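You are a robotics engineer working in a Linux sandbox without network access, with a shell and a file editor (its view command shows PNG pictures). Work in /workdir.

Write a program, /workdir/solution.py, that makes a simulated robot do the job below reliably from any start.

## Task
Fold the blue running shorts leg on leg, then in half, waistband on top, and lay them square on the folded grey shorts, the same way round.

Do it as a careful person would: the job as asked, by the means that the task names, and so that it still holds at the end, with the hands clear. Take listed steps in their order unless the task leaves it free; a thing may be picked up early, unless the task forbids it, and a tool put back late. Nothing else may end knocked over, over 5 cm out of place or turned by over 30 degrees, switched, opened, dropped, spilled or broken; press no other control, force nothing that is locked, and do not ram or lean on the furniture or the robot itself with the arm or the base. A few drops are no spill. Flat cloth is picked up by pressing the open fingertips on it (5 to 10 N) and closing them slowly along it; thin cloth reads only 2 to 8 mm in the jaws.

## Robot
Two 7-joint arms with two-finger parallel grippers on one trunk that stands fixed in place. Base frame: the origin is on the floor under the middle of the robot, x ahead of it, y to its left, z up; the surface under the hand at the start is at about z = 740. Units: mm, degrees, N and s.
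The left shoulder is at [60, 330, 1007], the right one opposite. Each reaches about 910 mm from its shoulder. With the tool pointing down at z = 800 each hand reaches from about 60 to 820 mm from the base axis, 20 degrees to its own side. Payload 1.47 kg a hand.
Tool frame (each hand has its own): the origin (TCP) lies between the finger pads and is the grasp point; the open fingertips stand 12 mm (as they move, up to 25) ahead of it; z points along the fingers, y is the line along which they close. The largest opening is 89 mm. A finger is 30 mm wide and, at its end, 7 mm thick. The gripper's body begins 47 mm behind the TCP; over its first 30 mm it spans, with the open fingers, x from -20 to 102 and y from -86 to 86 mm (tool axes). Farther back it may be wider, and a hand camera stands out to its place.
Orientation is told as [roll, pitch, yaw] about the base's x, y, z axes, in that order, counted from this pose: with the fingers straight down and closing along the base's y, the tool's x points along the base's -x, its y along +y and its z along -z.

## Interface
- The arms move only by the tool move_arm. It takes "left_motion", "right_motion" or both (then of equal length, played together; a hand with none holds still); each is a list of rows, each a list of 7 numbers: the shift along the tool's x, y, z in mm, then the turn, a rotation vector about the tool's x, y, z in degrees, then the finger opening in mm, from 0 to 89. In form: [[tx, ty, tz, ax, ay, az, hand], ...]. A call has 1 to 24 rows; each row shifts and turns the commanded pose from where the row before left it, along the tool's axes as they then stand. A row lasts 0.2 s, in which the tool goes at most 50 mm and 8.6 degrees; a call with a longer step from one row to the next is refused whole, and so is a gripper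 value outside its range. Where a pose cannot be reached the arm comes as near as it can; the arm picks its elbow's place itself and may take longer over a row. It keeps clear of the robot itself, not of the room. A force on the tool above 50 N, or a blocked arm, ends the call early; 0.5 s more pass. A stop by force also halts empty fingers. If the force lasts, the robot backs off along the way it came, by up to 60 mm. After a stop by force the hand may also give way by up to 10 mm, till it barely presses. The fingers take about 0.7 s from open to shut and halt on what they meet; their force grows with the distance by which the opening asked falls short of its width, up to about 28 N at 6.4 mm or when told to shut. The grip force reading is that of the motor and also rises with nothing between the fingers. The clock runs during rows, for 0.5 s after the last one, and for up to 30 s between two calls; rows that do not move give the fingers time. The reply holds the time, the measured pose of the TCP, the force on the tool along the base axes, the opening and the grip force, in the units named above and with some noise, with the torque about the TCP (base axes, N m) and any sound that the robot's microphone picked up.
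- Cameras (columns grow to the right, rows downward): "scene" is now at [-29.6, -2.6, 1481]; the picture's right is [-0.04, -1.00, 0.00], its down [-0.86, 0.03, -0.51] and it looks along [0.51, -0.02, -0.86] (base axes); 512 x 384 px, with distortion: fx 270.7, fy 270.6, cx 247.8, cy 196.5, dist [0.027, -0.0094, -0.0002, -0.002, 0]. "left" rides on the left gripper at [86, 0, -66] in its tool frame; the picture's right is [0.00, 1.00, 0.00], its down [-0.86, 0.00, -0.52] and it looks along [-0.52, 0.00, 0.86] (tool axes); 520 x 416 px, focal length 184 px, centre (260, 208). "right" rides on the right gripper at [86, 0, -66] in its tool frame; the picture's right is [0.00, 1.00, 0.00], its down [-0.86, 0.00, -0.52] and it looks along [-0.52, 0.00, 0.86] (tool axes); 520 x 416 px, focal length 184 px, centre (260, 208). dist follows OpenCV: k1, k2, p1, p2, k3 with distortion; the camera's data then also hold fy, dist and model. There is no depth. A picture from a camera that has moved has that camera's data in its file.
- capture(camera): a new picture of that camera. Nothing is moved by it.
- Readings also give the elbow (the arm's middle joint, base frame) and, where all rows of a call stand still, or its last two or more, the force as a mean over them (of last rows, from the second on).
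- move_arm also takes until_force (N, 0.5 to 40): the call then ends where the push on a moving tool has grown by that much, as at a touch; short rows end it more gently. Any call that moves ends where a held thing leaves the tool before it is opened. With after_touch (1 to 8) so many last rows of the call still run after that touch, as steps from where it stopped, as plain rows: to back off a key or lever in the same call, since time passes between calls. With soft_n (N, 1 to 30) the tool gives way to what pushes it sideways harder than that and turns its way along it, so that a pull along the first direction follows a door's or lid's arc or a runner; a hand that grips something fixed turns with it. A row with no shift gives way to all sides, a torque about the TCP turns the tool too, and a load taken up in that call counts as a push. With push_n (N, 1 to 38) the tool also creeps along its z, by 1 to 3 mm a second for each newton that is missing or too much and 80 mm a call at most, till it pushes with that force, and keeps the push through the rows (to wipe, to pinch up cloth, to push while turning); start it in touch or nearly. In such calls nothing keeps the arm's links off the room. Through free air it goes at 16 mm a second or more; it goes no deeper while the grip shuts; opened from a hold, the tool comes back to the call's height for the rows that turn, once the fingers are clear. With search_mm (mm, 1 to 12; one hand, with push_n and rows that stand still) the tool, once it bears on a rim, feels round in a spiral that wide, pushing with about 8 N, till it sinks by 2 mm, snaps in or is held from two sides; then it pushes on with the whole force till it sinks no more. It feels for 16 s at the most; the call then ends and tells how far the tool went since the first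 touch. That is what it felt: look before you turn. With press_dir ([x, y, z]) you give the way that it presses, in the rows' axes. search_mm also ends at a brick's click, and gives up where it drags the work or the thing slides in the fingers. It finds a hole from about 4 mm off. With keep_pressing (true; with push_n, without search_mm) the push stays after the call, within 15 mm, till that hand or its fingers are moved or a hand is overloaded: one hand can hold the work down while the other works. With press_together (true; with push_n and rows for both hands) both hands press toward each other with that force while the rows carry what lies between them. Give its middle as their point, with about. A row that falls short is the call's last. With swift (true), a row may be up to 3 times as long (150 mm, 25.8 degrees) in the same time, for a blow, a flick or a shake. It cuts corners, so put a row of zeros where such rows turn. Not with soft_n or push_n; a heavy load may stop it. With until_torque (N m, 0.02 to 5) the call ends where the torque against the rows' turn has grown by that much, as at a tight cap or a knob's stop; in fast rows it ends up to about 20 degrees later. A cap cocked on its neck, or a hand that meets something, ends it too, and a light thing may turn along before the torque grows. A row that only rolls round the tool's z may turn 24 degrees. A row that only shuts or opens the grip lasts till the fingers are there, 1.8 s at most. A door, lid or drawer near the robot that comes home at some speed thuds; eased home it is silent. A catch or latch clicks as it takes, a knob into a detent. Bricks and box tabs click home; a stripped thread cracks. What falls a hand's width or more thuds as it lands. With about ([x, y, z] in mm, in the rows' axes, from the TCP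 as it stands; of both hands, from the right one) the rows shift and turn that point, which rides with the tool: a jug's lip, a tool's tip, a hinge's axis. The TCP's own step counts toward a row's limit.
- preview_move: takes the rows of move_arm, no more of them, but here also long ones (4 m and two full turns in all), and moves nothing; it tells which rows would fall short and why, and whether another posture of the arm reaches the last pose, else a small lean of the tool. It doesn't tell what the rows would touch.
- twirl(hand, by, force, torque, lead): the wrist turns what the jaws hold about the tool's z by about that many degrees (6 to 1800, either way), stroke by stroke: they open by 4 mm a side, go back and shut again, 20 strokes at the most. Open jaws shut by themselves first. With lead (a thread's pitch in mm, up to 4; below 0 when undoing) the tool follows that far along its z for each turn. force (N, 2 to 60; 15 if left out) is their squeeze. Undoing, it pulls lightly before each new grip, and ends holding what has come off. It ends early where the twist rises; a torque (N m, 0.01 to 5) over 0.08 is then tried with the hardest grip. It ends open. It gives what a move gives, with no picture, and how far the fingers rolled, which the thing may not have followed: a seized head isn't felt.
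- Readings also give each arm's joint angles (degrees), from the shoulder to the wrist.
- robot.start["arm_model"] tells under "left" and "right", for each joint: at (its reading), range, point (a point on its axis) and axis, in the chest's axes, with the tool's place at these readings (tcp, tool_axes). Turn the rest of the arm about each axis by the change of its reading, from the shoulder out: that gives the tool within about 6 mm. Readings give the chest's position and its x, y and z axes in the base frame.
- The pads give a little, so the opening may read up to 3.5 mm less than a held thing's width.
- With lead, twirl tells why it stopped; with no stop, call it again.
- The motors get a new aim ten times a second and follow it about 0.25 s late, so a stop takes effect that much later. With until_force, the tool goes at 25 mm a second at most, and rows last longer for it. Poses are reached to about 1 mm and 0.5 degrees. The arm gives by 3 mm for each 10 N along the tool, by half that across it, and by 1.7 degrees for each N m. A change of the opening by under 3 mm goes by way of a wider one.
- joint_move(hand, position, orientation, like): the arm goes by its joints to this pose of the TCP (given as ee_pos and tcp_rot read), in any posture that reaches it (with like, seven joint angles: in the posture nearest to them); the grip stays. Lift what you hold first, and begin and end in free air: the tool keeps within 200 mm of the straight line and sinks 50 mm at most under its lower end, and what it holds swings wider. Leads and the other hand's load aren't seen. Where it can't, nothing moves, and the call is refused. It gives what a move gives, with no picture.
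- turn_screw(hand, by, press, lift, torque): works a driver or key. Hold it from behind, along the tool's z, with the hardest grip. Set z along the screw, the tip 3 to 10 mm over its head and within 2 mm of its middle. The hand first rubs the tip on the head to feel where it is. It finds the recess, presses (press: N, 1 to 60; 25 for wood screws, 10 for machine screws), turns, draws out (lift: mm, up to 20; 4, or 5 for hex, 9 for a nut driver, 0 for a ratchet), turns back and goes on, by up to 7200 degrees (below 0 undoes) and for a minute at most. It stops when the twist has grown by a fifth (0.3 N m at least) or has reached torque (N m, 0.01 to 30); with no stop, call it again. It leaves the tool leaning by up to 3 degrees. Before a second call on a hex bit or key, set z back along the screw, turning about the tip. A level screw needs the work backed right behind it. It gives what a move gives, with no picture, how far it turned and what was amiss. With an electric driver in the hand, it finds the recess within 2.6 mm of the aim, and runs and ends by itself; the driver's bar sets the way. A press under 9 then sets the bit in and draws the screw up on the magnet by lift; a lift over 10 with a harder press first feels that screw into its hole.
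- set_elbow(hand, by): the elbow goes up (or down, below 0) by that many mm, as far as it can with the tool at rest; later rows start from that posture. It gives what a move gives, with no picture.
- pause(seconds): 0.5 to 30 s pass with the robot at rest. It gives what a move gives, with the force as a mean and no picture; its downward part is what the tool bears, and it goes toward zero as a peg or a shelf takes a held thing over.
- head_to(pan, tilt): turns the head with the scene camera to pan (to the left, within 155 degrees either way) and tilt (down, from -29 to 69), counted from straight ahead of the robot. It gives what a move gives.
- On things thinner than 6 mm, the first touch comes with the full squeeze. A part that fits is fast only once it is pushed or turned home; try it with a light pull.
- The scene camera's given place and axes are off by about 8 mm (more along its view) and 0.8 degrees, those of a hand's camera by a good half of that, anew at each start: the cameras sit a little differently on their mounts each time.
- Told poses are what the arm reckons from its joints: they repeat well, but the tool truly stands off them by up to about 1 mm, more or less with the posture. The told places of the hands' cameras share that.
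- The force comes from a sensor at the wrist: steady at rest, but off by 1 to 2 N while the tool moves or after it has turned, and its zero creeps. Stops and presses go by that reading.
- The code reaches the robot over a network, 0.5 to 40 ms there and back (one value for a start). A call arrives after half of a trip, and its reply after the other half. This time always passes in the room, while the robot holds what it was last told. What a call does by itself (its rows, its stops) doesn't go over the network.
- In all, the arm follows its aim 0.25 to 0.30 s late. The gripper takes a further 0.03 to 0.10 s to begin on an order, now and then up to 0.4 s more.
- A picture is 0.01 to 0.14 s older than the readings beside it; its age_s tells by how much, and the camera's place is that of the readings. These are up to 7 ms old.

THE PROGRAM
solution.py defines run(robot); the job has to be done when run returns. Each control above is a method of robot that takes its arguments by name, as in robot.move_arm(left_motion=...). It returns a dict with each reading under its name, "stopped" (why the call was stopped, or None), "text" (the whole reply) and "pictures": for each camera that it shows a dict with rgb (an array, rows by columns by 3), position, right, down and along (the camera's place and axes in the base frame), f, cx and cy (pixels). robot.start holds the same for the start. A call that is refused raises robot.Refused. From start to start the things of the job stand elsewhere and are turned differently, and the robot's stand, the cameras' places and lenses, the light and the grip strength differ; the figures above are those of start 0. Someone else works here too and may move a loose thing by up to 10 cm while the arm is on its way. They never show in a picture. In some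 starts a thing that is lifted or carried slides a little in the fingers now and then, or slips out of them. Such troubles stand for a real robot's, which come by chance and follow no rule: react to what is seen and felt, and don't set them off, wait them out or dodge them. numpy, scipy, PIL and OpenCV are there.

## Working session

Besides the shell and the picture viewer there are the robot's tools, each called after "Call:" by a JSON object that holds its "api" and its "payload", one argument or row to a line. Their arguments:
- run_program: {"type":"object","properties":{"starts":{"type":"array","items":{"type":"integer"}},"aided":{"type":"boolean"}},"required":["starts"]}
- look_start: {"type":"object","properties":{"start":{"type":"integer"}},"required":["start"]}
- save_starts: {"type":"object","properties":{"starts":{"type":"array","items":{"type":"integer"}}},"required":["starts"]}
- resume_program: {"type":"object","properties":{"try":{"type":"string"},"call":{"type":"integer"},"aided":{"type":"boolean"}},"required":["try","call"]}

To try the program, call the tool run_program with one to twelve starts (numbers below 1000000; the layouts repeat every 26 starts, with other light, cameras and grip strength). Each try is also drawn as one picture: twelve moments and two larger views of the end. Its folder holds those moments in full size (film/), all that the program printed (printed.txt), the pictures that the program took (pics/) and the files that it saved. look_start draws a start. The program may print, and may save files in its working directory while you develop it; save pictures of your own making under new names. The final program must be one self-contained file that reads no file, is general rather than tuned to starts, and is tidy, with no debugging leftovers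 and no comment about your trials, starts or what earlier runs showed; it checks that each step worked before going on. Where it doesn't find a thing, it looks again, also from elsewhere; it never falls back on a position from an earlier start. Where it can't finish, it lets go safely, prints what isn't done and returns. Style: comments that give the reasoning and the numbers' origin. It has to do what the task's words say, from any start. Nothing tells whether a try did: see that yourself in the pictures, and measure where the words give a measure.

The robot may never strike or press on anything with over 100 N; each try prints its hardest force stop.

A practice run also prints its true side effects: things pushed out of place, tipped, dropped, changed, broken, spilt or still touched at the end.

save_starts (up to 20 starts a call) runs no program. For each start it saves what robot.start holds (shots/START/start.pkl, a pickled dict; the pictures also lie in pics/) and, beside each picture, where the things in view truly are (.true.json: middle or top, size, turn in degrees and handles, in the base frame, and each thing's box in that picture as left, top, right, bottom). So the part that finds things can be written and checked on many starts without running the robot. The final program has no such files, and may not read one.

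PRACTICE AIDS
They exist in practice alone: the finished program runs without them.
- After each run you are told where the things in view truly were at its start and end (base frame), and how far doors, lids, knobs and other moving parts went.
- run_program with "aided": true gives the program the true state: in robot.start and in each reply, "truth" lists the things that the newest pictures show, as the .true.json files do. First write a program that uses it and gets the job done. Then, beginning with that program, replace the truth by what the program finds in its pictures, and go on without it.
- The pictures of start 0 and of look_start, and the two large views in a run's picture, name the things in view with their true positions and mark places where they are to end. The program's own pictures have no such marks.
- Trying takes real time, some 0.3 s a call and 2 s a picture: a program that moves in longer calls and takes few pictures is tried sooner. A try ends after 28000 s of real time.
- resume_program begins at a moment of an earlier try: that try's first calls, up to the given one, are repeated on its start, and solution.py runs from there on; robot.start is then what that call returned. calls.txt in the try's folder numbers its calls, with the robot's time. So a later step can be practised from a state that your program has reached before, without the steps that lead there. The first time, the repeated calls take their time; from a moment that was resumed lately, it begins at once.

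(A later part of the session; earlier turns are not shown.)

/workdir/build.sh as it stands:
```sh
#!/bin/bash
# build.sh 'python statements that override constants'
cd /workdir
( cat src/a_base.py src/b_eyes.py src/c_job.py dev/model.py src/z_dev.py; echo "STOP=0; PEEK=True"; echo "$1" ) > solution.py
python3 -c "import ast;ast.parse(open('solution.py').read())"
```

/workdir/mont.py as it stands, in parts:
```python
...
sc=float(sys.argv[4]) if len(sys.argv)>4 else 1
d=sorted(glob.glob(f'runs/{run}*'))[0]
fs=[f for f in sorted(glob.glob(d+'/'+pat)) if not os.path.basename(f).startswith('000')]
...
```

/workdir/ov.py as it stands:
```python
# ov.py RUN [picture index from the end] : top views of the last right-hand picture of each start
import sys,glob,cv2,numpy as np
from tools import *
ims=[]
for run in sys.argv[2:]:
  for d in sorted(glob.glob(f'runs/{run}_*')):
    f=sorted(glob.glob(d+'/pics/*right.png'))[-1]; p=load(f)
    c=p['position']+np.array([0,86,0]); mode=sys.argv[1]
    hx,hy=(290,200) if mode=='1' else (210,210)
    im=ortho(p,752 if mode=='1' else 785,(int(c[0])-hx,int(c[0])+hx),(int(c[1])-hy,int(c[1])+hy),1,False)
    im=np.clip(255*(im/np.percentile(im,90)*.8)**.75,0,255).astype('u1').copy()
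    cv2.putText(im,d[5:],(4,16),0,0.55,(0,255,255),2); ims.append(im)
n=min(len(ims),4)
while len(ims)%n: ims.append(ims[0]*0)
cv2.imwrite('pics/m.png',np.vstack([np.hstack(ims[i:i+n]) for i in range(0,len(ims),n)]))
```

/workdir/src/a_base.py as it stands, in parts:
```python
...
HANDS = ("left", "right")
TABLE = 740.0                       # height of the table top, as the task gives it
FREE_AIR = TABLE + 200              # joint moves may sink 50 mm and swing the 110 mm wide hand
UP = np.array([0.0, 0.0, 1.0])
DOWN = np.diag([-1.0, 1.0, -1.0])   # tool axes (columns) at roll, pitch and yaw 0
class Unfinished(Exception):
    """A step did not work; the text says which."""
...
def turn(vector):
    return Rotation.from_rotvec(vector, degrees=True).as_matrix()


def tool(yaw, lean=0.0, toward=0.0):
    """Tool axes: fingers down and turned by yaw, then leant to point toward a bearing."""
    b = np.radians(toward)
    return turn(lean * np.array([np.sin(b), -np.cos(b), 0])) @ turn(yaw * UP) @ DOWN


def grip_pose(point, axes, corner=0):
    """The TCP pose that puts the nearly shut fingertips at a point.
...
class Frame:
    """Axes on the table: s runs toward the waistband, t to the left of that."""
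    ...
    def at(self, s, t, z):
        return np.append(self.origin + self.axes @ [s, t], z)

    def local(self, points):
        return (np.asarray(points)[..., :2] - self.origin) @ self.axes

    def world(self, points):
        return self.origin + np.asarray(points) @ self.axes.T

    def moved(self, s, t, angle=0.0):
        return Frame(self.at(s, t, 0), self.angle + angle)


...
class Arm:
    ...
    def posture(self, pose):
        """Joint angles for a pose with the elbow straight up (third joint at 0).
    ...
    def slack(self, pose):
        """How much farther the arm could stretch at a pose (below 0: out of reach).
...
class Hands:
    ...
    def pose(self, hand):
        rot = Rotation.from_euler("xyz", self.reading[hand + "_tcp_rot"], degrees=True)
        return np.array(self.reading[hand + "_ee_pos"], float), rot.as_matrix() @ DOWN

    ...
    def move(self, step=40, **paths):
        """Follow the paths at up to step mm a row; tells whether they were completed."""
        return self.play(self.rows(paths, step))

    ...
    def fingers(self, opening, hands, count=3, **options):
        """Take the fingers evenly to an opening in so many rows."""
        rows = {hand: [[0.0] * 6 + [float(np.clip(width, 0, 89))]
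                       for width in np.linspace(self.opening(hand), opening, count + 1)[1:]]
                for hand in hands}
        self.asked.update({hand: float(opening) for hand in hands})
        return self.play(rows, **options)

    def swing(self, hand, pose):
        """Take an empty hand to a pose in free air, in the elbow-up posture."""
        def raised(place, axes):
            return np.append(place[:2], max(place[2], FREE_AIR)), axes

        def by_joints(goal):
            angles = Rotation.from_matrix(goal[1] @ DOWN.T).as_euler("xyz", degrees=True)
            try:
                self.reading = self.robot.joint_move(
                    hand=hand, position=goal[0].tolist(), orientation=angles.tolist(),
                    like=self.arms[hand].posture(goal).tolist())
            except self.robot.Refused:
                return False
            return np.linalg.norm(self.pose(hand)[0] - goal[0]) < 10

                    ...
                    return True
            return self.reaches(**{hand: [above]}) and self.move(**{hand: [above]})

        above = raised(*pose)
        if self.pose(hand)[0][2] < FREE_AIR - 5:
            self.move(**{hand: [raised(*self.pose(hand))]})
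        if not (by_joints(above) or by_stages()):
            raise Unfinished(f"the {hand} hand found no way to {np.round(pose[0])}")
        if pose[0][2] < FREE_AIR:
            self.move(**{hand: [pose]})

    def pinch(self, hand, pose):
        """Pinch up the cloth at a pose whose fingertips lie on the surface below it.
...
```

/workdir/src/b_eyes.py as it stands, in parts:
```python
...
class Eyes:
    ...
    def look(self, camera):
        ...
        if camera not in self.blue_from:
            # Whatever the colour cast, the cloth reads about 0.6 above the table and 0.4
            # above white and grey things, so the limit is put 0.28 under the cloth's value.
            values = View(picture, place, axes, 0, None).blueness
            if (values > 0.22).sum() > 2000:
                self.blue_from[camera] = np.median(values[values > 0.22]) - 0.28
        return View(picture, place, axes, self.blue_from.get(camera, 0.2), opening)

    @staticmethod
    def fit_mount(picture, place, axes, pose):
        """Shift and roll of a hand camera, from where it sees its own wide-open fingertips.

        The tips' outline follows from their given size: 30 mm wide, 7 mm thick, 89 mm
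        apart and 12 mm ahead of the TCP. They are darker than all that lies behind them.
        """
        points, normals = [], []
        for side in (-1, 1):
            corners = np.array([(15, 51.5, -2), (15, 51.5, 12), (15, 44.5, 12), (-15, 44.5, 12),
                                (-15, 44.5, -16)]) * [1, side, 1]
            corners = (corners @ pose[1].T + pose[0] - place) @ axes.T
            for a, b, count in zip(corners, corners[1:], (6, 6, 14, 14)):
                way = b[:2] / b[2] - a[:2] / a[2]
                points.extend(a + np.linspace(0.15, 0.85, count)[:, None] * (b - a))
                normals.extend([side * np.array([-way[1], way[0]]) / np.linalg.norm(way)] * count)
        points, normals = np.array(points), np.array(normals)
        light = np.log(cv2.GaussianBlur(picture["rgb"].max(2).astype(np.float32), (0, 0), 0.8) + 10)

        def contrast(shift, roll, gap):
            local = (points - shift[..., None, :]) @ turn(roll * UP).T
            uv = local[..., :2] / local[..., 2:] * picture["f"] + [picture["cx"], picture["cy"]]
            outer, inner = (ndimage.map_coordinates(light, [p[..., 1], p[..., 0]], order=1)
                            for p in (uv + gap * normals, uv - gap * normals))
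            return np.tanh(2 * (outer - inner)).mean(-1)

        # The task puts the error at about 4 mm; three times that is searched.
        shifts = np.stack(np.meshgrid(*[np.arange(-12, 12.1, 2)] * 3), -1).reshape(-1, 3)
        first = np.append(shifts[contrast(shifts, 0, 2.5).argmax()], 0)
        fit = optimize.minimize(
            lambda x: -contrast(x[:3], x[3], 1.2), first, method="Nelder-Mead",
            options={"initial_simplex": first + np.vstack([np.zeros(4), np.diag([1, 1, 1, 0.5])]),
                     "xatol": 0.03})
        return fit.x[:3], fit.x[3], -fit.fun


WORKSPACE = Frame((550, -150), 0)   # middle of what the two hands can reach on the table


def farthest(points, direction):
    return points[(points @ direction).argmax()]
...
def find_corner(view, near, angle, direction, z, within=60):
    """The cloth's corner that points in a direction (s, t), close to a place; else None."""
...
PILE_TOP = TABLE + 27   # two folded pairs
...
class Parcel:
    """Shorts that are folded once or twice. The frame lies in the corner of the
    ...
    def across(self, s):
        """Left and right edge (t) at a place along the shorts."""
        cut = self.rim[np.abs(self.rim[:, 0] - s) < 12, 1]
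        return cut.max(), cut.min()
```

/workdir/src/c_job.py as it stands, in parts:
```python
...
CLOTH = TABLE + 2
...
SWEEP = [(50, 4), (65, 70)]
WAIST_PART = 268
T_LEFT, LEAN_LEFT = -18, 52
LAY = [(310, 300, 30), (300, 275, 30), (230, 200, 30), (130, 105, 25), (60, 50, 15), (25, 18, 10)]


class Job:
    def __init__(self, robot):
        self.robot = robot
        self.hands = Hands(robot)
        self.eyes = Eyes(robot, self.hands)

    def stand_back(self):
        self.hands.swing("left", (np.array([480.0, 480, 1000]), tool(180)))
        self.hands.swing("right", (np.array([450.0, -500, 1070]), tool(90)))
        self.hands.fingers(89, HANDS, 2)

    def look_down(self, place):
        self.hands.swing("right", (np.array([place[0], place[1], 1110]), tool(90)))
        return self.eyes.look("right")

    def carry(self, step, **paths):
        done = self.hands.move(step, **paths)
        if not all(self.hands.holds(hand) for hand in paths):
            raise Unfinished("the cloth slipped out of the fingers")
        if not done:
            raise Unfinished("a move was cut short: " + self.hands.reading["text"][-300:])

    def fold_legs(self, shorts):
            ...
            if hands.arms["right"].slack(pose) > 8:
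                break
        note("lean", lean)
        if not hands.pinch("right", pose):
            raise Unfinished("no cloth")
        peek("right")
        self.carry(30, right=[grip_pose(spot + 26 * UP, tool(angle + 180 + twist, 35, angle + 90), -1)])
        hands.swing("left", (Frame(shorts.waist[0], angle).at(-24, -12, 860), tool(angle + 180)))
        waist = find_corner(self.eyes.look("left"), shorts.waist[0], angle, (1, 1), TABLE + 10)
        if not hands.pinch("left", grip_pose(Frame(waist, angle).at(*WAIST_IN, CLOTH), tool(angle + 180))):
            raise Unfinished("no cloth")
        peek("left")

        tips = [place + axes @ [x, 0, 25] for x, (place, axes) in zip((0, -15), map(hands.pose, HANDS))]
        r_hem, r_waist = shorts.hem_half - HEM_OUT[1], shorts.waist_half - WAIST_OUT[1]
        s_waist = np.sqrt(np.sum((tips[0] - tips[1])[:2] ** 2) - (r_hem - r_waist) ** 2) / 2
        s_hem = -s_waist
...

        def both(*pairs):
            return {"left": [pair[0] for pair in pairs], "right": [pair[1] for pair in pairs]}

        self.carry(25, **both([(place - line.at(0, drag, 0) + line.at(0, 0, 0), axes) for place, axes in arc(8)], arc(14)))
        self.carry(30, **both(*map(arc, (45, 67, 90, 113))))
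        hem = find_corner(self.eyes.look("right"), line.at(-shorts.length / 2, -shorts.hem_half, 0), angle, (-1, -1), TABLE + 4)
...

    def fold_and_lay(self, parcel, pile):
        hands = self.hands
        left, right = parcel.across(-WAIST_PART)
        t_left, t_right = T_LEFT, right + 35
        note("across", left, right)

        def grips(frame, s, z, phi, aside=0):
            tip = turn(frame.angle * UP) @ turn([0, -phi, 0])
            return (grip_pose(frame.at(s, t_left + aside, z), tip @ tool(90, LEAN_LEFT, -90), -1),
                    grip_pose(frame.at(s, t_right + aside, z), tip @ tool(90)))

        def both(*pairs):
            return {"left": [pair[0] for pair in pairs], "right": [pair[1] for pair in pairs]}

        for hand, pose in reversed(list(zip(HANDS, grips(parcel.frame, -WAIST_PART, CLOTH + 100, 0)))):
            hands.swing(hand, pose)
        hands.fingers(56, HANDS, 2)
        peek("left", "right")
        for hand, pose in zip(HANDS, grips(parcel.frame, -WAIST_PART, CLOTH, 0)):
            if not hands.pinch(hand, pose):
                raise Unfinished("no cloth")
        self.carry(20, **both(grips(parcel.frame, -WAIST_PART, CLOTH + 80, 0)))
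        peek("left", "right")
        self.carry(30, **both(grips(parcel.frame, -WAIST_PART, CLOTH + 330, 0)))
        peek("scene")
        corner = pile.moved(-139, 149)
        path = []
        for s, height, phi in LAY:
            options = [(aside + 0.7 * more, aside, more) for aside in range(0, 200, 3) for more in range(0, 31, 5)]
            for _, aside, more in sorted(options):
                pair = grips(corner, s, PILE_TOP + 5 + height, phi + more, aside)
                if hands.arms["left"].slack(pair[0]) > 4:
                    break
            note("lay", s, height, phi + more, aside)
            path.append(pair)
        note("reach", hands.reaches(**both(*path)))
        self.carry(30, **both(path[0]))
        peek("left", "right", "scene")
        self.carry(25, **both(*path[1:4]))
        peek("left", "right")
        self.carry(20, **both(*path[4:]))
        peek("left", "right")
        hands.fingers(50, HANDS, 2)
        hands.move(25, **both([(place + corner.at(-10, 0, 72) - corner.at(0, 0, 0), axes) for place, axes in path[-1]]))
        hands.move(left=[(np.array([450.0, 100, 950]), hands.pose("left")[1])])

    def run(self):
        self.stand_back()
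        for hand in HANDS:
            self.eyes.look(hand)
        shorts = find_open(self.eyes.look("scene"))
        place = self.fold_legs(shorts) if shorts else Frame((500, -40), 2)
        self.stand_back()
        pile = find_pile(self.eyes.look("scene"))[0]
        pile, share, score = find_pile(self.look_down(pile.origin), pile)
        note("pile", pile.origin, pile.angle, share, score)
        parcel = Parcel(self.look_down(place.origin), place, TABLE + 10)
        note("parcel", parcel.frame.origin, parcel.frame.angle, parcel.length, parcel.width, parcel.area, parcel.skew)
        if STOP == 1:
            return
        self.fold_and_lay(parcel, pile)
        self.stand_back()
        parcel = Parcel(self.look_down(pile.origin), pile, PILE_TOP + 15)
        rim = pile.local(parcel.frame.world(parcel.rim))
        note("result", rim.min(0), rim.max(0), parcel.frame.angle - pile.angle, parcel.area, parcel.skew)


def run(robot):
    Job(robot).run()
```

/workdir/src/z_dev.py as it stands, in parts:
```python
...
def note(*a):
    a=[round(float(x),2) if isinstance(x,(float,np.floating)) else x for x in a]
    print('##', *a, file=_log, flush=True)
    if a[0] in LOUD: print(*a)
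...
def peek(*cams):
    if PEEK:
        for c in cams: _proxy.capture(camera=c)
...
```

View /workdir/pics/m.png

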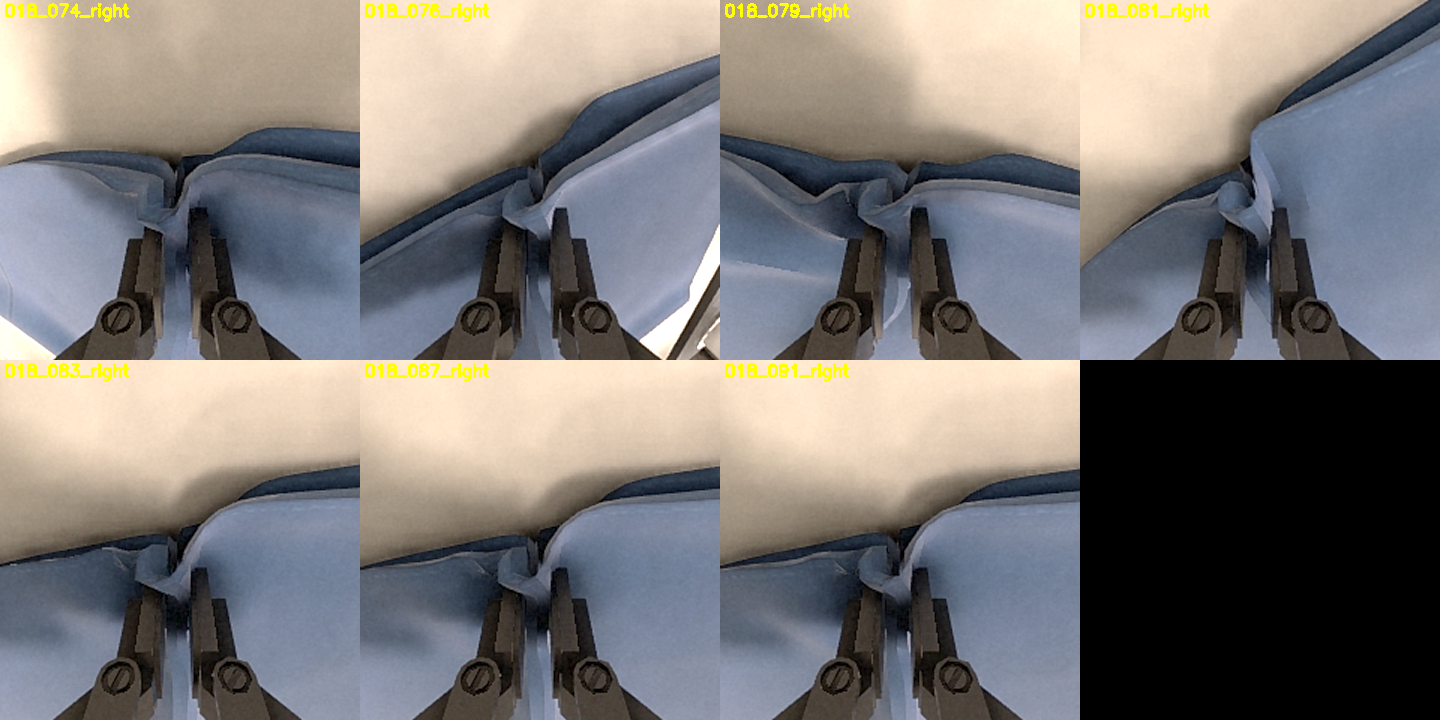

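```bash
cd /workdir && python3 - <<'E'
p='src/a_base.py'; s=open(p).read()
s=s.replace('''            return np.append(place[:2], max(place[2], FREE_AIR)), axes
''','''            """Higher up a hand that points down reaches less far, so it may have to come nearer."""
            place = np.append(place[:2], max(place[2], FREE_AIR))
            while arm.slack((place, axes)) < 10:
                place = place + 0.02 * (arm.shoulder - place) * [1, 1, 0]
            return place, axes
''')
s=s.replace('''elbow-up posture."""
        def raised''','''elbow-up posture."""
        arm = self.arms[hand]

        def raised''')
s=s.replace("like=self.arms[hand].posture(goal).tolist())","like=arm.posture(goal).tolist())")
s=s.replace("        if pose[0][2] < FREE_AIR:\n","        if np.linalg.norm(above[0] - pose[0]) > 1:\n")
open(p,'w').write(s)
p='src/c_job.py'; s=open(p).read()
s=s.replace("WAIST_PART = 268","WAIST_PART = 264")
s=s.replace("LAY = [(310, 300, 30), (300, 275, 30), (230, 200, 30), (130, 105, 25), (60, 50, 15), (25, 18, 10)]",
"LAY = [(272, 280, 35), (268, 232, 35), (212, 180, 35), (130, 100, 25), (72, 48, 15), (40, 18, 10)]")
s=s.replace("hands.fingers(56, HANDS, 2)","hands.fingers(84, HANDS, 2)")
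s=s.replace("""            options = [(aside + 0.7 * more, aside, more) for aside in range(0, 200, 3) for more in range(0, 31, 5)]
            for _, aside, more in sorted(options):
                pair = grips(corner, s, PILE_TOP + 5 + height, phi + more, aside)
""","""            options = [(aside + 0.7 * more, aside, more) for aside in range(0, 300, 3) for more in range(0, 26, 5)]
            for _, aside, more in sorted(options):
                pair = grips(corner, s - 0.65 * more * height / 240, PILE_TOP + 5 + height, phi + more, aside)
""")
s=s.replace("hands.fingers(50, HANDS, 2)","hands.fingers(50, HANDS, 2)")
open(p,'w').write(s)
E
./build.sh 'PEEK=True'
```

```text
(no output)
```

Call:
{"api": "run_program", "payload": {
  "starts": [45,54,102,105,108,110,116,121],
  "aided": true
}}

```text
start 45: the program ran to its end; ended at 130 s after 81 calls; force stops 0; side effects: none; picture: runs/019_start45/film.png
truly, at the start (base frame, mm): blue running shorts middle [503.0, -90.0, 743.0], its own corners (two of the hem, then the upper outer ends) [[254.0, 219.0, 746.0], [276.0, -415.0, 746.0], [751.0, -280.0, 747.0], [737.0, 112.0, 751.0]], the middle of its top edge [745.0, -82.0, 742.0], 100% lying open; folded grey shorts middle [518.0, -612.0, 764.0], turned -84.0 degrees; folded black shorts middle [511.0, -607.0, 748.0], turned -86.0 degrees
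truly, at the end (base frame, mm): blue running shorts middle [496.0, -575.0, 782.0], its own corners (two of the hem, then the upper outer ends) [[591.0, -699.0, 773.0], [625.0, -683.0, 775.0], [646.0, -579.0, 774.0], [656.0, -616.0, 782.0]], the middle of its top edge [616.0, -432.0, 779.0], 31% lying open; folded grey shorts middle [518.0, -612.0, 764.0], turned -84.0 degrees; folded black shorts middle [511.0, -607.0, 748.0], turned -86.0 degrees
result [-142. -136.] [138. 174.] 7.21 72912.0 2.07

start 54: the program ran to its end; ended at 129 s after 81 calls; force stops 0; side effects: none; picture: runs/019_start54/film.png
truly, at the start (base frame, mm): blue running shorts middle [503.0, 10.0, 743.0], its own corners (two of the hem, then the upper outer ends) [[254.0, 319.0, 746.0], [276.0, -315.0, 746.0], [751.0, -180.0, 747.0], [737.0, 212.0, 751.0]], the middle of its top edge [745.0, 18.0, 742.0], 100% lying open; folded grey shorts middle [557.0, -519.0, 764.0], turned -102.0 degrees; folded black shorts middle [553.0, -512.0, 748.0], turned -105.0 degrees
truly, at the end (base frame, mm): blue running shorts middle [543.0, -489.0, 782.0], its own corners (two of the hem, then the upper outer ends) [[594.0, -650.0, 773.0], [621.0, -650.0, 778.0], [669.0, -516.0, 773.0], [674.0, -579.0, 784.0]], the middle of its top edge [705.0, -396.0, 794.0], 30% lying open; folded grey shorts middle [557.0, -519.0, 764.0], turned -102.0 degrees; folded black shorts middle [553.0, -512.0, 748.0], turned -105.0 degrees
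result [-146. -134.] [132. 166.] 5.02 73532.0 2.01

start 102: the program ran to its end; ended at 123 s after 81 calls; force stops 0; side effects: none; picture: runs/019_start102/film.png
truly, at the start (base frame, mm): blue running shorts middle [503.0, -40.0, 743.0], its own corners (two of the hem, then the upper outer ends) [[254.0, 269.0, 746.0], [276.0, -365.0, 746.0], [751.0, -230.0, 747.0], [737.0, 162.0, 751.0]], the middle of its top edge [745.0, -32.0, 742.0], 100% lying open
truly, at the end (base frame, mm): blue running shorts middle [470.0, -563.0, 782.0], its own corners (two of the hem, then the upper outer ends) [[501.0, -712.0, 773.0], [551.0, -729.0, 774.0], [604.0, -592.0, 773.0], [618.0, -638.0, 782.0]], the middle of its top edge [626.0, -448.0, 791.0], 32% lying open; folded grey shorts middle [483.0, -581.0, 764.0], turned -94.0 degrees; folded black shorts middle [478.0, -575.0, 748.0], turned -96.0 degrees
result [-140. -150.] [140. 158.] 0.0 75916.0 -2.08

start 105: the program crashed; ended at 29 s after 18 calls; force stops 0; side effects: run shorts is still touched; picture: runs/019_start105/film.png
truly, at the start (base frame, mm): blue running shorts middle [503.0, 10.0, 743.0], its own corners (two of the hem, then the upper outer ends) [[254.0, 319.0, 746.0], [276.0, -315.0, 746.0], [751.0, -180.0, 747.0], [737.0, 212.0, 751.0]], the middle of its top edge [745.0, 18.0, 742.0], 100% lying open; folded grey shorts middle [497.0, -518.0, 764.0], turned -86.0 degrees; folded black shorts middle [491.0, -513.0, 748.0], turned -88.0 degrees
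truly, at the end (base frame, mm): blue running shorts middle [500.0, 16.0, 743.0], its own corners (two of the hem, then the upper outer ends) [[256.0, 303.0, 765.0], [279.0, -314.0, 745.0], [745.0, -176.0, 745.0], [734.0, 216.0, 750.0]], the middle of its top edge [739.0, 23.0, 742.0], 100% lying open
Traceback (most recent call last):
  File "solution.py", line 754, in run
    _run(_proxy)
    ~~~~^^^^^^^^
  File "solution.py", line 705, in run
    Job(robot).run()
    ~~~~~~~~~~~~~~^^
  File "solution.py", line 688, in run
    place = self.fold_legs(shorts) if shorts else Frame((500, -40), 2)
            ~~~~~~~~~~~~~~^^^^^^^^
  File "solution.py", line 593, in fold_legs
    if not hands.pinch("left", grip_pose(Frame(waist, angle).at(*WAIST_IN, CLOTH), tool(angle + 180))):
                                         ~~~~~^^^^^^^^^^^^^^
  File "solution.py", line 50, in __init__
    self.origin = np.array(origin[:2], float)
                           ~~~~~~^^^^
TypeError: 'NoneType' object is not subscriptable

start 108: the program ran to its end; ended at 127 s after 81 calls; force stops 0; side effects: none; picture: runs/019_start108/film.png
truly, at the start (base frame, mm): blue running shorts middle [503.0, 10.0, 743.0], its own corners (two of the hem, then the upper outer ends) [[254.0, 319.0, 746.0], [276.0, -315.0, 746.0], [751.0, -180.0, 747.0], [737.0, 212.0, 751.0]], the middle of its top edge [745.0, 18.0, 742.0], 100% lying open; folded grey shorts middle [442.0, -521.0, 764.0], turned -75.0 degrees; folded black shorts middle [435.0, -517.0, 748.0], turned -78.0 degrees
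truly, at the end (base frame, mm): blue running shorts middle [426.0, -505.0, 782.0], its own corners (two of the hem, then the upper outer ends) [[515.0, -642.0, 774.0], [556.0, -627.0, 774.0], [562.0, -529.0, 774.0], [585.0, -528.0, 781.0]], the middle of its top edge [538.0, -345.0, 790.0], 31% lying open; folded grey shorts middle [442.0, -521.0, 764.0], turned -75.0 degrees; folded black shorts middle [435.0, -517.0, 748.0], turned -78.0 degrees
result [-136. -146.] [140. 154.] -0.84 71964.0 -0.84

start 110: the program ran to its end; ended at 128 s after 81 calls; force stops 0; side effects: none; picture: runs/019_start110/film.png
truly, at the start (base frame, mm): blue running shorts middle [503.0, 10.0, 743.0], its own corners (two of the hem, then the upper outer ends) [[254.0, 319.0, 746.0], [276.0, -315.0, 746.0], [751.0, -180.0, 747.0], [737.0, 212.0, 751.0]], the middle of its top edge [745.0, 18.0, 742.0], 100% lying open; folded grey shorts middle [523.0, -526.0, 764.0], turned -91.0 degrees; folded black shorts middle [517.0, -520.0, 748.0], turned -94.0 degrees
truly, at the end (base frame, mm): blue running shorts middle [500.0, -510.0, 784.0], its own corners (two of the hem, then the upper outer ends) [[572.0, -655.0, 773.0], [583.0, -667.0, 786.0], [638.0, -563.0, 774.0], [644.0, -577.0, 791.0]], the middle of its top edge [654.0, -388.0, 793.0], 30% lying open; folded grey shorts middle [523.0, -526.0, 764.0], turned -91.0 degrees; folded black shorts middle [517.0, -520.0, 748.0], turned -94.0 degrees
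result [-146. -148.] [130. 158.] -4.98 73528.0 -3.88

start 116: the program ran to its end; ended at 117 s after 81 calls; force stops 0; side effects: none; picture: runs/019_start116/film.png
truly, at the start (base frame, mm): blue running shorts middle [503.0, 10.0, 743.0], its own corners (two of the hem, then the upper outer ends) [[254.0, 319.0, 746.0], [276.0, -315.0, 746.0], [751.0, -180.0, 747.0], [737.0, 212.0, 751.0]], the middle of its top edge [745.0, 18.0, 742.0], 100% lying open; folded grey shorts middle [554.0, -519.0, 764.0], turned -93.0 degrees; folded black shorts middle [548.0, -513.0, 748.0], turned -95.0 degrees
truly, at the end (base frame, mm): blue running shorts middle [535.0, -495.0, 784.0], its own corners (two of the hem, then the upper outer ends) [[577.0, -651.0, 773.0], [631.0, -655.0, 775.0], [629.0, -514.0, 773.0], [679.0, -562.0, 784.0]], the middle of its top edge [692.0, -375.0, 791.0], 31% lying open; folded grey shorts middle [553.0, -519.0, 764.0], turned -93.0 degrees; folded black shorts middle [548.0, -513.0, 748.0], turned -95.0 degrees
result [-146. -144.] [134. 166.] -1.27 75188.0 0.67

start 121: the program ran to its end; ended at 120 s after 81 calls; force stops 0; side effects: none; picture: runs/019_start121/film.png
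truly, at the start (base frame, mm): blue running shorts middle [503.0, 10.0, 743.0], its own corners (two of the hem, then the upper outer ends) [[254.0, 319.0, 746.0], [276.0, -315.0, 746.0], [751.0, -180.0, 747.0], [737.0, 212.0, 751.0]], the middle of its top edge [745.0, 18.0, 742.0], 100% lying open
truly, at the end (base frame, mm): blue running shorts middle [401.0, -505.0, 781.0], its own corners (two of the hem, then the upper outer ends) [[487.0, -654.0, 774.0], [509.0, -656.0, 775.0], [561.0, -526.0, 767.0], [558.0, -538.0, 789.0]], the middle of its top edge [531.0, -351.0, 791.0], 31% lying open; folded grey shorts middle [417.0, -522.0, 764.0], turned -82.0 degrees; folded black shorts middle [410.0, -518.0, 748.0], turned -85.0 degrees
result [-140. -152.] [142. 156.] 3.52 74412.0 2.35
```

```bash
cd /workdir && python3 ov.py 2 019; for d in runs/019_*; do echo $d $(grep push_n $d/log.txt | grep -o " o[0-9.]*" | tr -d '\n') $(grep "## lay" $d/log.txt | cut -d' ' -f5,6 | tr ' \n' ', '); done; tail -6 runs/019_start105/log.txt | cut -c1-250
```

```text
runs/019_start102 o6.1 o4.4 o7.2 o9.1 60,42 55,42 50,6 25,0 15,0 10,0
runs/019_start105 o2.5
runs/019_start108 o6.4 o8.8 o8.4 o12.8 35,0 35,0 35,0 25,0 15,0 10,0
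runs/019_start110 o6.1 o6.8 o9.4 o11.9 60,6 55,6 35,0 25,0 15,0 10,0
runs/019_start116 o2.4 o4.8 o7.6 o11.6 60,36 60,30 45,0 25,0 15,0 10,0
runs/019_start121 o2.3 o6.8 o9.5 o9.9 35,0 35,0 35,0 25,0 15,0 10,0
runs/019_start45 o8.2 o7.0 o9.4 o11.3 60,66 55,66 45,42 25,21 15,9 10,6
runs/019_start54 o3.0 o8.5 o8.9 o8.9 60,114 60,102 60,18 25,0 15,0 10,0
      T [[256, 303, 765], [279, -314, 745], [745, -176, 745], [734, 216, 750]] top 776 neck [740, 23, 742]
16 joint_move  13s t 26.8 l [727, 224, 940] [0, 0, -178] F[-0.5, -0.5, 0.8] o39.5 q[9, 46, 1, 54, -1, 80, 11] 
      T [[255, 303, 765], [279, -314, 745], [745, -176, 745], [734, 216, 750]] top 776 neck [739, 23, 742]
17 move_arm  9s t 28.8 l [754, 218, 861] [0, 0, -178] F[-0.6, -0.4, 0.7] o39.5 q[9, 58, 1, 47, -1, 75, 11] 
      T [[256, 303, 765], [279, -314, 745], [745, -176, 745], [734, 216, 750]] top 776 neck [739, 23, 742]
18 capture left 1s
```

View /workdir/pics/m.png

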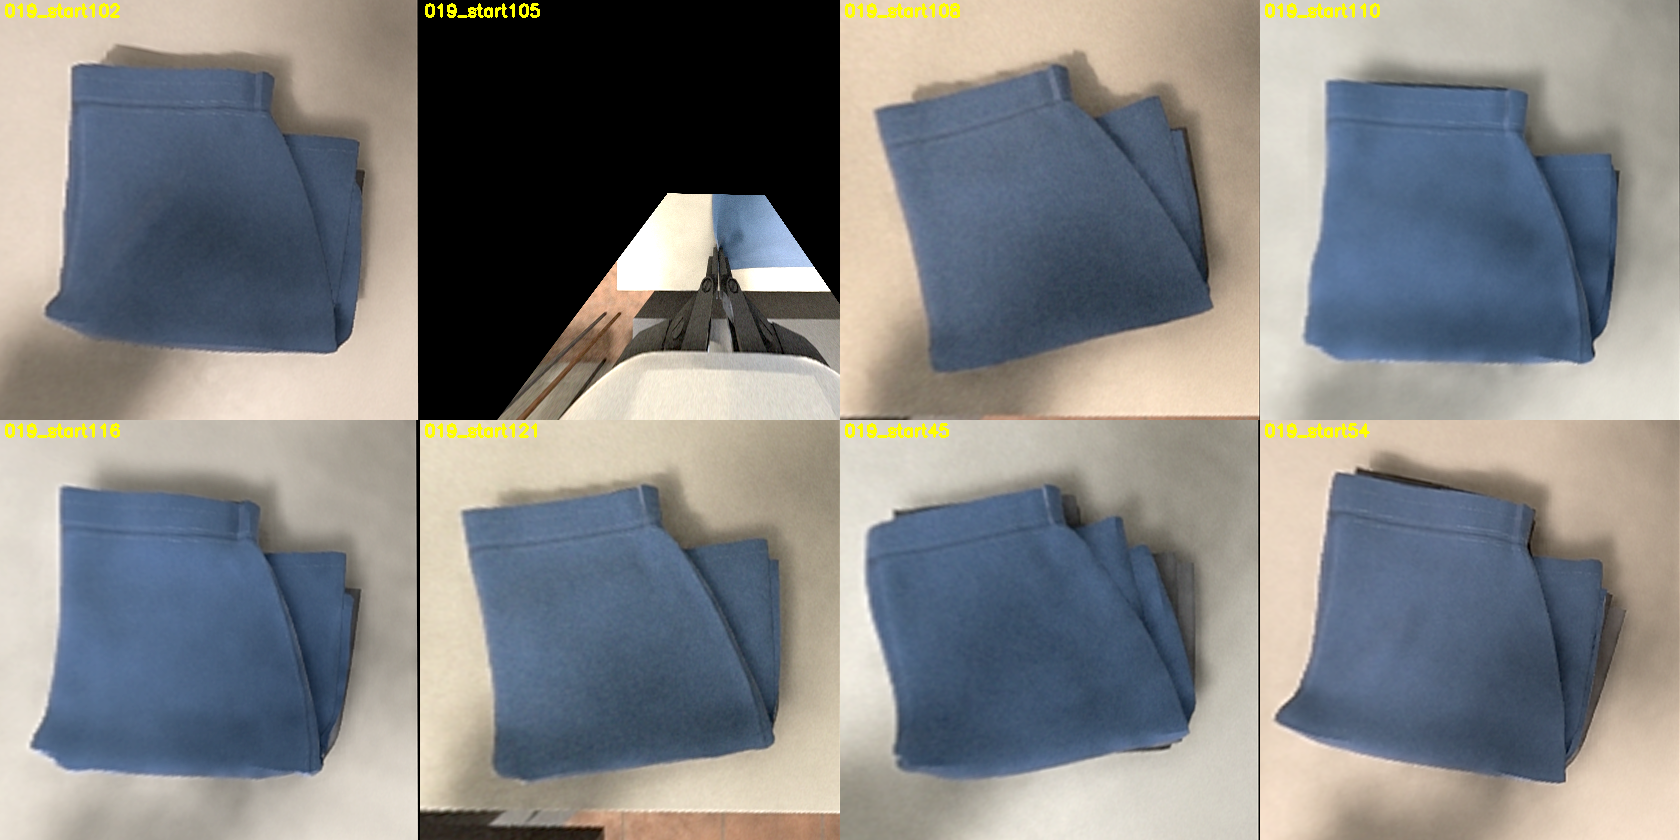

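```bash
cd /workdir && python3 - <<'E'
import cv2,glob,numpy as np,os
ims=[]
def add(im,t):
    im=cv2.resize(im,(480,384),interpolation=cv2.INTER_CUBIC); im=np.clip(255*(im/np.percentile(im,98))**0.7,0,255).astype('u1').copy()
    cv2.putText(im,t,(4,16),0,0.55,(0,255,255),2); ims.append(im)
add(cv2.imread(sorted(glob.glob('runs/019_start105/pics/*left.png'))[-1]),'105')
for k in (54,116):
    add(cv2.imread(sorted(glob.glob(f'runs/019_start{k}/pics/*left.png'))[-1])[100:340,110:410],f'{k} left')
for k in (54,116,110):
    f=sorted(glob.glob(f'runs/019_start{k}/film/*.png'))[-1]; im=cv2.imread(f); print(im.shape)
    h,w=im.shape[:2]; add(im[int(h*.25):int(h*.65),int(w*.6):w],f'{k}')
cv2.imwrite('pics/m.png',np.vstack([np.hstack(ims[:3]),np.hstack(ims[3:])]))
E
```

```text
(400, 640, 3)
(400, 640, 3)
(400, 640, 3)
```

View /workdir/pics/m.png

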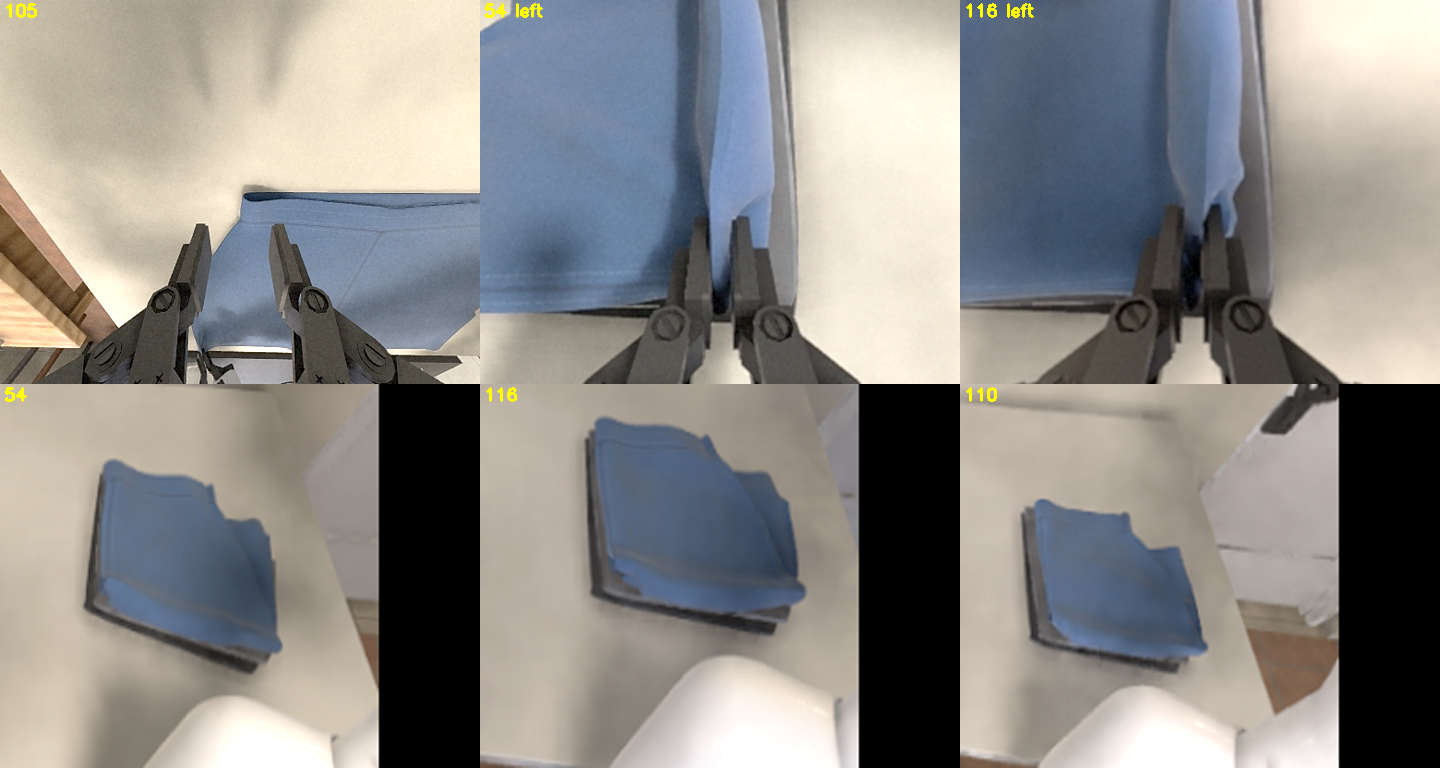

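```bash
cd /workdir && cat > trace.py <<'E'
# trace.py RUN.. : corners in the pile's corner frame during the lay-down
import re,sys,glob,numpy as np,ast
exec(open('src/a_base.py').read())
for run in sys.argv[1:]:
  for d in sorted(glob.glob(f'runs/{run}*')):
    L=open(d+'/log.txt').read().split('\n')
    g=[l for l in L if l.strip().startswith('G ')]
    m=[l for l in L if l.startswith('## pile')]
    if g: c=ast.literal_eval(g[-1].strip()[2:g[-1].strip().index(']')+1]); a=float(g[-1].split()[-1])
    elif m: v=[float(x) for x in re.findall(r'-?[\d.]+',m[-1])]; c,a=v[:2],v[2]
    else: continue
    f=Frame(c,a).moved(-139,158); on=False; print(d); hand='';last=None
    for l in L:
        if l.startswith('## lay'): on=True
        if not on: continue
        if 'move_arm' in l or 'joint_move' in l:
            hand=''
            for h,p,r in re.findall(r' ([lr]) (\[[^]]*\]) (\[[^]]*\])',l):
                p=np.array(eval(p));R=Rotation.from_euler('xyz',eval(r),degrees=True).as_matrix()@DOWN
                tip=p+R@[-15*(h=='l'),0,25]; hand+=f" {h}({f.local(tip)[0]:.0f},{f.local(tip)[1]:.0f},{tip[2]-772:.0f})"
        if l.strip().startswith('T '):
            C=np.array(eval(l.strip()[2:l.strip().index(']]')+2])+[eval(l.split('neck')[1])])
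            txt=' '.join(f"{n}({q[0]:.0f},{q[1]:.0f},{z-772})" for n,q,z in zip(('hemU','hemL','wL','wU','neck'),f.local(C),C[:,2]))+' top '+str(int(l.split('top')[1].split()[0])-772)
            if hand: print('  ',hand,'|',txt); hand=''
            last=txt
    print('   END',last)
E
python3 trace.py 013_start19 014_start68 019_start54 019_start116 019_start108 | cut -c1-190
```

```text
runs/013_start19
    l(308,81,304) r(309,-122,300) | hemU(290,-172,119) hemL(332,-190,105) wL(333,-79,36) wU(363,-74,66) neck(378,89,55) top 317
    l(131,-0,105) r(129,-203,106) | hemU(199,-223,1) hemL(250,-241,0) wL(328,-111,-31) wU(339,-118,-16) neck(296,64,-21) top 127
    l(24,-8,21) r(26,-211,19) | hemU(192,-228,1) hemL(220,-256,2) wL(291,-153,3) wU(279,-163,22) neck(284,23,12) top 43
    l(25,-9,19) r(25,-211,19) | hemU(192,-228,1) hemL(220,-256,2) wL(291,-153,2) wU(280,-164,18) neck(285,23,6) top 37
    l(15,-7,88) r(16,-211,89) | hemU(192,-228,1) hemL(220,-256,2) wL(291,-153,2) wU(280,-164,18) neck(285,23,6) top 40
   END hemU(192,-228,1) hemL(220,-256,2) wL(291,-153,2) wU(280,-164,18) neck(285,23,6) top 40
runs/014_start68
    l(308,46,303) r(309,-176,302) | hemU(277,-202,119) hemL(332,-209,89) wL(322,-102,53) wU(355,-121,72) neck(377,57,72) top 317
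    l(127,-25,103) r(126,-250,105) | hemU(180,-283,1) hemL(254,-257,-30) wL(309,-175,-31) wU(317,-196,-23) neck(318,-7,-14) top 128
    l(25,-26,18) r(22,-251,18) | hemU(174,-286,1) hemL(232,-277,1) wL(280,-181,4) wU(266,-202,11) neck(276,-17,25) top 44
    l(24,-26,17) r(22,-251,18) | hemU(174,-286,1) hemL(232,-277,1) wL(280,-181,3) wU(267,-202,11) neck(277,-15,23) top 34
   END hemU(174,-286,1) hemL(232,-277,1) wL(280,-181,3) wU(267,-202,11) neck(277,-15,23) top 34
runs/019_start54
    l(256,92,282) r(253,-125,280) | hemU(248,-181,101) hemL(277,-183,88) wL(265,-70,54) wU(310,-76,78) neck(333,88,81) top 306
    l(131,-21,100) r(130,-239,98) | hemU(211,-265,1) hemL(245,-261,-5) wL(263,-98,1) wU(310,-153,-8) neck(256,22,-5) top 139
    l(41,-21,17) r(40,-237,19) | hemU(202,-278,1) hemL(229,-273,7) wL(248,-132,1) wU(264,-193,12) neck(257,-7,24) top 59
    l(41,-21,17) r(40,-237,19) | hemU(202,-278,1) hemL(229,-273,6) wL(248,-132,1) wU(266,-192,12) neck(258,-6,22) top 52
    l(32,-20,90) r(30,-239,89) | hemU(202,-278,1) hemL(229,-273,6) wL(248,-132,1) wU(266,-192,12) neck(258,-7,22) top 47
   END hemU(202,-278,1) hemL(229,-273,6) wL(248,-132,1) wU(266,-192,12) neck(258,-7,22) top 47
runs/019_start116
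    l(255,13,280) r(254,-202,282) | hemU(234,-257,106) hemL(275,-263,89) wL(252,-154,56) wU(314,-161,75) neck(308,19,67) top 303
    l(132,-24,101) r(130,-237,100) | hemU(171,-288,1) hemL(233,-288,-5) wL(229,-157,1) wU(312,-194,-19) neck(305,-11,-16) top 138
    l(41,-21,18) r(40,-238,19) | hemU(170,-289,1) hemL(223,-290,4) wL(215,-149,1) wU(265,-195,16) neck(269,-7,20) top 59
    l(40,-22,18) r(39,-239,18) | hemU(170,-289,1) hemL(224,-290,3) wL(215,-149,1) wU(267,-194,13) neck(270,-7,19) top 51
    l(31,-22,90) r(30,-239,89) | hemU(170,-289,1) hemL(224,-290,3) wL(215,-149,1) wU(267,-194,12) neck(269,-7,19) top 47
    l(7,445,150) | hemU(170,-289,1) hemL(224,-290,3) wL(215,-149,1) wU(267,-194,12) neck(270,-7,19) top 47
   END hemU(170,-289,1) hemL(224,-290,3) wL(215,-149,1) wU(267,-194,12) neck(270,-7,19) top 47
runs/019_start108
    l(271,-26,282) r(270,-249,281) | hemU(245,-281,108) hemL(280,-291,85) wL(255,-191,43) wU(316,-197,55) neck(319,-22,53) top 311
    l(131,-25,99) r(128,-251,100) | hemU(178,-293,2) hemL(230,-284,-6) wL(258,-195,2) wU(322,-197,-24) neck(299,-20,-29) top 131
    l(39,-25,18) r(38,-248,19) | hemU(178,-294,2) hemL(222,-290,3) wL(253,-197,2) wU(275,-202,10) neck(276,-14,19) top 51
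    l(39,-25,18) r(37,-247,19) | hemU(178,-294,2) hemL(222,-290,2) wL(253,-197,2) wU(275,-202,9) neck(277,-13,17) top 43
    l(30,-24,90) r(28,-248,90) | hemU(178,-294,2) hemL(222,-290,2) wL(253,-197,2) wU(275,-202,9) neck(277,-13,18) top 34
   END hemU(178,-294,2) hemL(222,-290,2) wL(253,-197,2) wU(275,-202,9) neck(277,-13,18) top 34
```

```bash
cd /workdir && python3 - <<'E'
p='src/c_job.py'; s=open(p).read()
a=s.index("    def fold_and_lay"); b=s.index("    def run(self)")
new='''    @staticmethod
    def fold_grips(frame, span, z, tilt=0.0):
        """Both hands on the cross fold, the left fingertips at the frame's origin."""
        tip = turn(frame.angle * UP) @ turn([0, -tilt, 0])
        return (grip_pose(frame.at(0, 0, z), tip @ tool(90, LEAN_LEFT, -90), -1),
                grip_pose(frame.at(0, -span, z), tip @ tool(90)))

    def plan_laying(self, pile, span):
        corner = pile.moved(*LAY_CORNER)

        def grips(s, height, tilt, lag, aside):
            frame = corner.moved(s - lag, T_LEFT + aside, np.degrees(np.arcsin(lag / span)))
            return self.fold_grips(frame, span, PILE_TOP + 5 + height, tilt)

        def in_reach(state):
            return self.hands.arms["left"].slack(grips(*state)[0]) > 4

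        end = next(state for aside in range(0, 400, 2) if in_reach(state := np.array([*LAY_END, 0, aside])))
        options = sorted((0.3 * more + 0.3 * lag + 0.7 * max(0, lag - 60) + aside, more, lag, aside)
                         for more in range(0, MORE + 1, 10) for lag in range(0, 101, 10) for aside in range(0, 400, 5))
        for _, more, lag, aside in options:
            touch = np.array([LAY_TOUCH[0] - 0.4 * more, LAY_TOUCH[1], LAY_TOUCH[2] + more, lag, end[4] + aside])
            states = [touch + [0, 50, 0, 0, 0]] + [touch + share * (end - touch) for share in np.linspace(0, 1, 6)]
            if all(map(in_reach, states)):
                note("lay", touch, end)
                return [grips(*state) for state in states]

    def fold_and_lay(self, parcel, pile):
        hands = self.hands
        left, right = parcel.across(-WAIST_PART)
        span = T_LEFT - right - 35
        line = parcel.frame.moved(-WAIST_PART, T_LEFT)
        note("across", left, right)
        for hand, pose in reversed(list(zip(HANDS, self.fold_grips(line, span, CLOTH + 100)))):
            hands.swing(hand, pose)
        hands.fingers(84, HANDS, 2)
        for hand, pose in zip(HANDS, self.fold_grips(line, span, CLOTH)):
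            if not hands.pinch(hand, pose):
                raise Unfinished("no cloth")
        self.carry(20, **both(self.fold_grips(line, span, CLOTH + 80)))
        self.carry(30, **both(self.fold_grips(line, span, CLOTH + 330)))
        self.lay(pile, span)

    def lay(self, pile, span):
        hands = self.hands
        path = self.plan_laying(pile, span)
        self.carry(30, **both(path[0]))
        peek("scene")
        self.carry(25, **both(*path[1:5]))
        self.carry(20, **both(*path[5:]))
        peek("left", "right")
        hands.fingers(RELEASE, HANDS, 2)
        back = pile.at(*BACK) - pile.at(0, 0, 0)
        hands.move(25, **both(*[[(place + back + high * UP, axes) for place, axes in path[-1]] for high in (0, 50)]))
        hands.move(left=[(np.array([450.0, 100, 950]), hands.pose("left")[1])])

    def judge(self, pile):
        self.stand_back()
        parcel = Parcel(self.look_down(pile.origin), pile, PILE_TOP + 15)
        rim = pile.local(parcel.frame.world(parcel.rim))
        note("result", rim.min(0), rim.max(0), parcel.frame.angle - pile.angle, parcel.area, parcel.skew)

'''
s=s[:a]+new+s[b:]
a=s.index("        self.stand_back()\n        parcel = Parcel(self.look_down(pile.origin), pile, PILE_TOP + 15)",s.index("    def run(self)")); b=s.index("def run(robot)")
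s=s[:a]+"        self.judge(pile)\n\n\n"+s[b:]
s=s.replace('''        def both(*pairs):
            return {"left": [pair[0] for pair in pairs], "right": [pair[1] for pair in pairs]}

''','')
s=s.replace('''class Job:''','''def both(*pairs):
    return {"left": [pair[0] for pair in pairs], "right": [pair[1] for pair in pairs]}


class Job:''')
import re
s=re.sub(r"LAY = .*\n","LAY_CORNER, LAY_TOUCH, LAY_END, MORE = (-139, 149), (305, 232, 35), (36, 16, 30), 40\nRELEASE, BACK = 36, (-30, 0, 45)\n",s)
s=s.replace('''find_corner(self.eyes.look("left"), shorts.waist[0], angle, (1, 1), TABLE + 10)''','''find_corner(self.eyes.look("left"), shorts.waist[0], angle, (1, 1), TABLE + 10, 90)''')
open(p,'w').write(s)
E
cat > dev/exp4.py <<'E'
def _run(robot):
    job=Job(robot); hands=job.hands; hands.asked={h:0.0 for h in HANDS}
    tips=[place+axes@[x,0,25] for x,(place,axes) in zip((-15,0),map(hands.pose,HANDS))]
    span=np.linalg.norm(tips[0]-tips[1]); pile=Frame(PILE[:2],PILE[2])
    job.lay(pile,span); job.judge(pile)
E
grep -n "## pile\|capture scene" runs/019_start{54,45,116}/log.txt | cut -c1-90; ./build.sh "$(cat dev/exp4.py; echo "PILE=(558.2,-513,-12.53)")"
```

```text
runs/019_start54/log.txt:8:6 capture scene 0s
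runs/019_start54/log.txt:57:39 capture scene 1s
runs/019_start54/log.txt:60:## pile [ 558.5 -513.5] -12.48 0.99 0.51
runs/019_start54/log.txt:88:61 capture scene 1s
runs/019_start54/log.txt:103:66 capture scene 1s 
runs/019_start45/log.txt:8:6 capture scene 1s
runs/019_start45/log.txt:61:39 capture scene 1s
runs/019_start45/log.txt:64:## pile [ 520.3 -612.5] 5.84 0.97 0.53
runs/019_start45/log.txt:92:61 capture scene 1s 
runs/019_start45/log.txt:109:66 capture scene 1s 
runs/019_start116/log.txt:8:6 capture scene 1s
runs/019_start116/log.txt:60:39 capture scene 1s
runs/019_start116/log.txt:63:## pile [ 553.4 -515. ] -3.16 0.98 0.52
runs/019_start116/log.txt:91:61 capture scene 1s 
runs/019_start116/log.txt:108:66 capture scene 1s 
```

Call:
{"api": "resume_program", "payload": {
  "try": "019_start54",
  "call": 61,
  "aided": true
}}

```text
start 54: the program ran to its end; ended at 126 s after 15 calls; force stops 0; side effects: none; picture: runs/020_start54/film.png
truly, at the start (base frame, mm): blue running shorts middle [503.0, 10.0, 743.0], its own corners (two of the hem, then the upper outer ends) [[254.0, 319.0, 746.0], [276.0, -315.0, 746.0], [751.0, -180.0, 747.0], [737.0, 212.0, 751.0]], the middle of its top edge [745.0, 18.0, 742.0], 100% lying open; folded grey shorts middle [557.0, -519.0, 764.0], turned -102.0 degrees; folded black shorts middle [553.0, -512.0, 748.0], turned -105.0 degrees
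truly, at the end (base frame, mm): blue running shorts middle [539.0, -484.0, 781.0], its own corners (two of the hem, then the upper outer ends) [[599.0, -656.0, 773.0], [619.0, -654.0, 781.0], [677.0, -547.0, 774.0], [671.0, -564.0, 788.0]], the middle of its top edge [693.0, -375.0, 785.0], 30% lying open; folded grey shorts middle [557.0, -519.0, 764.0], turned -102.0 degrees; folded black shorts middle [553.0, -512.0, 748.0], turned -105.0 degrees
result [-150. -130.] [126. 166.] 4.98 71828.0 -0.42
```

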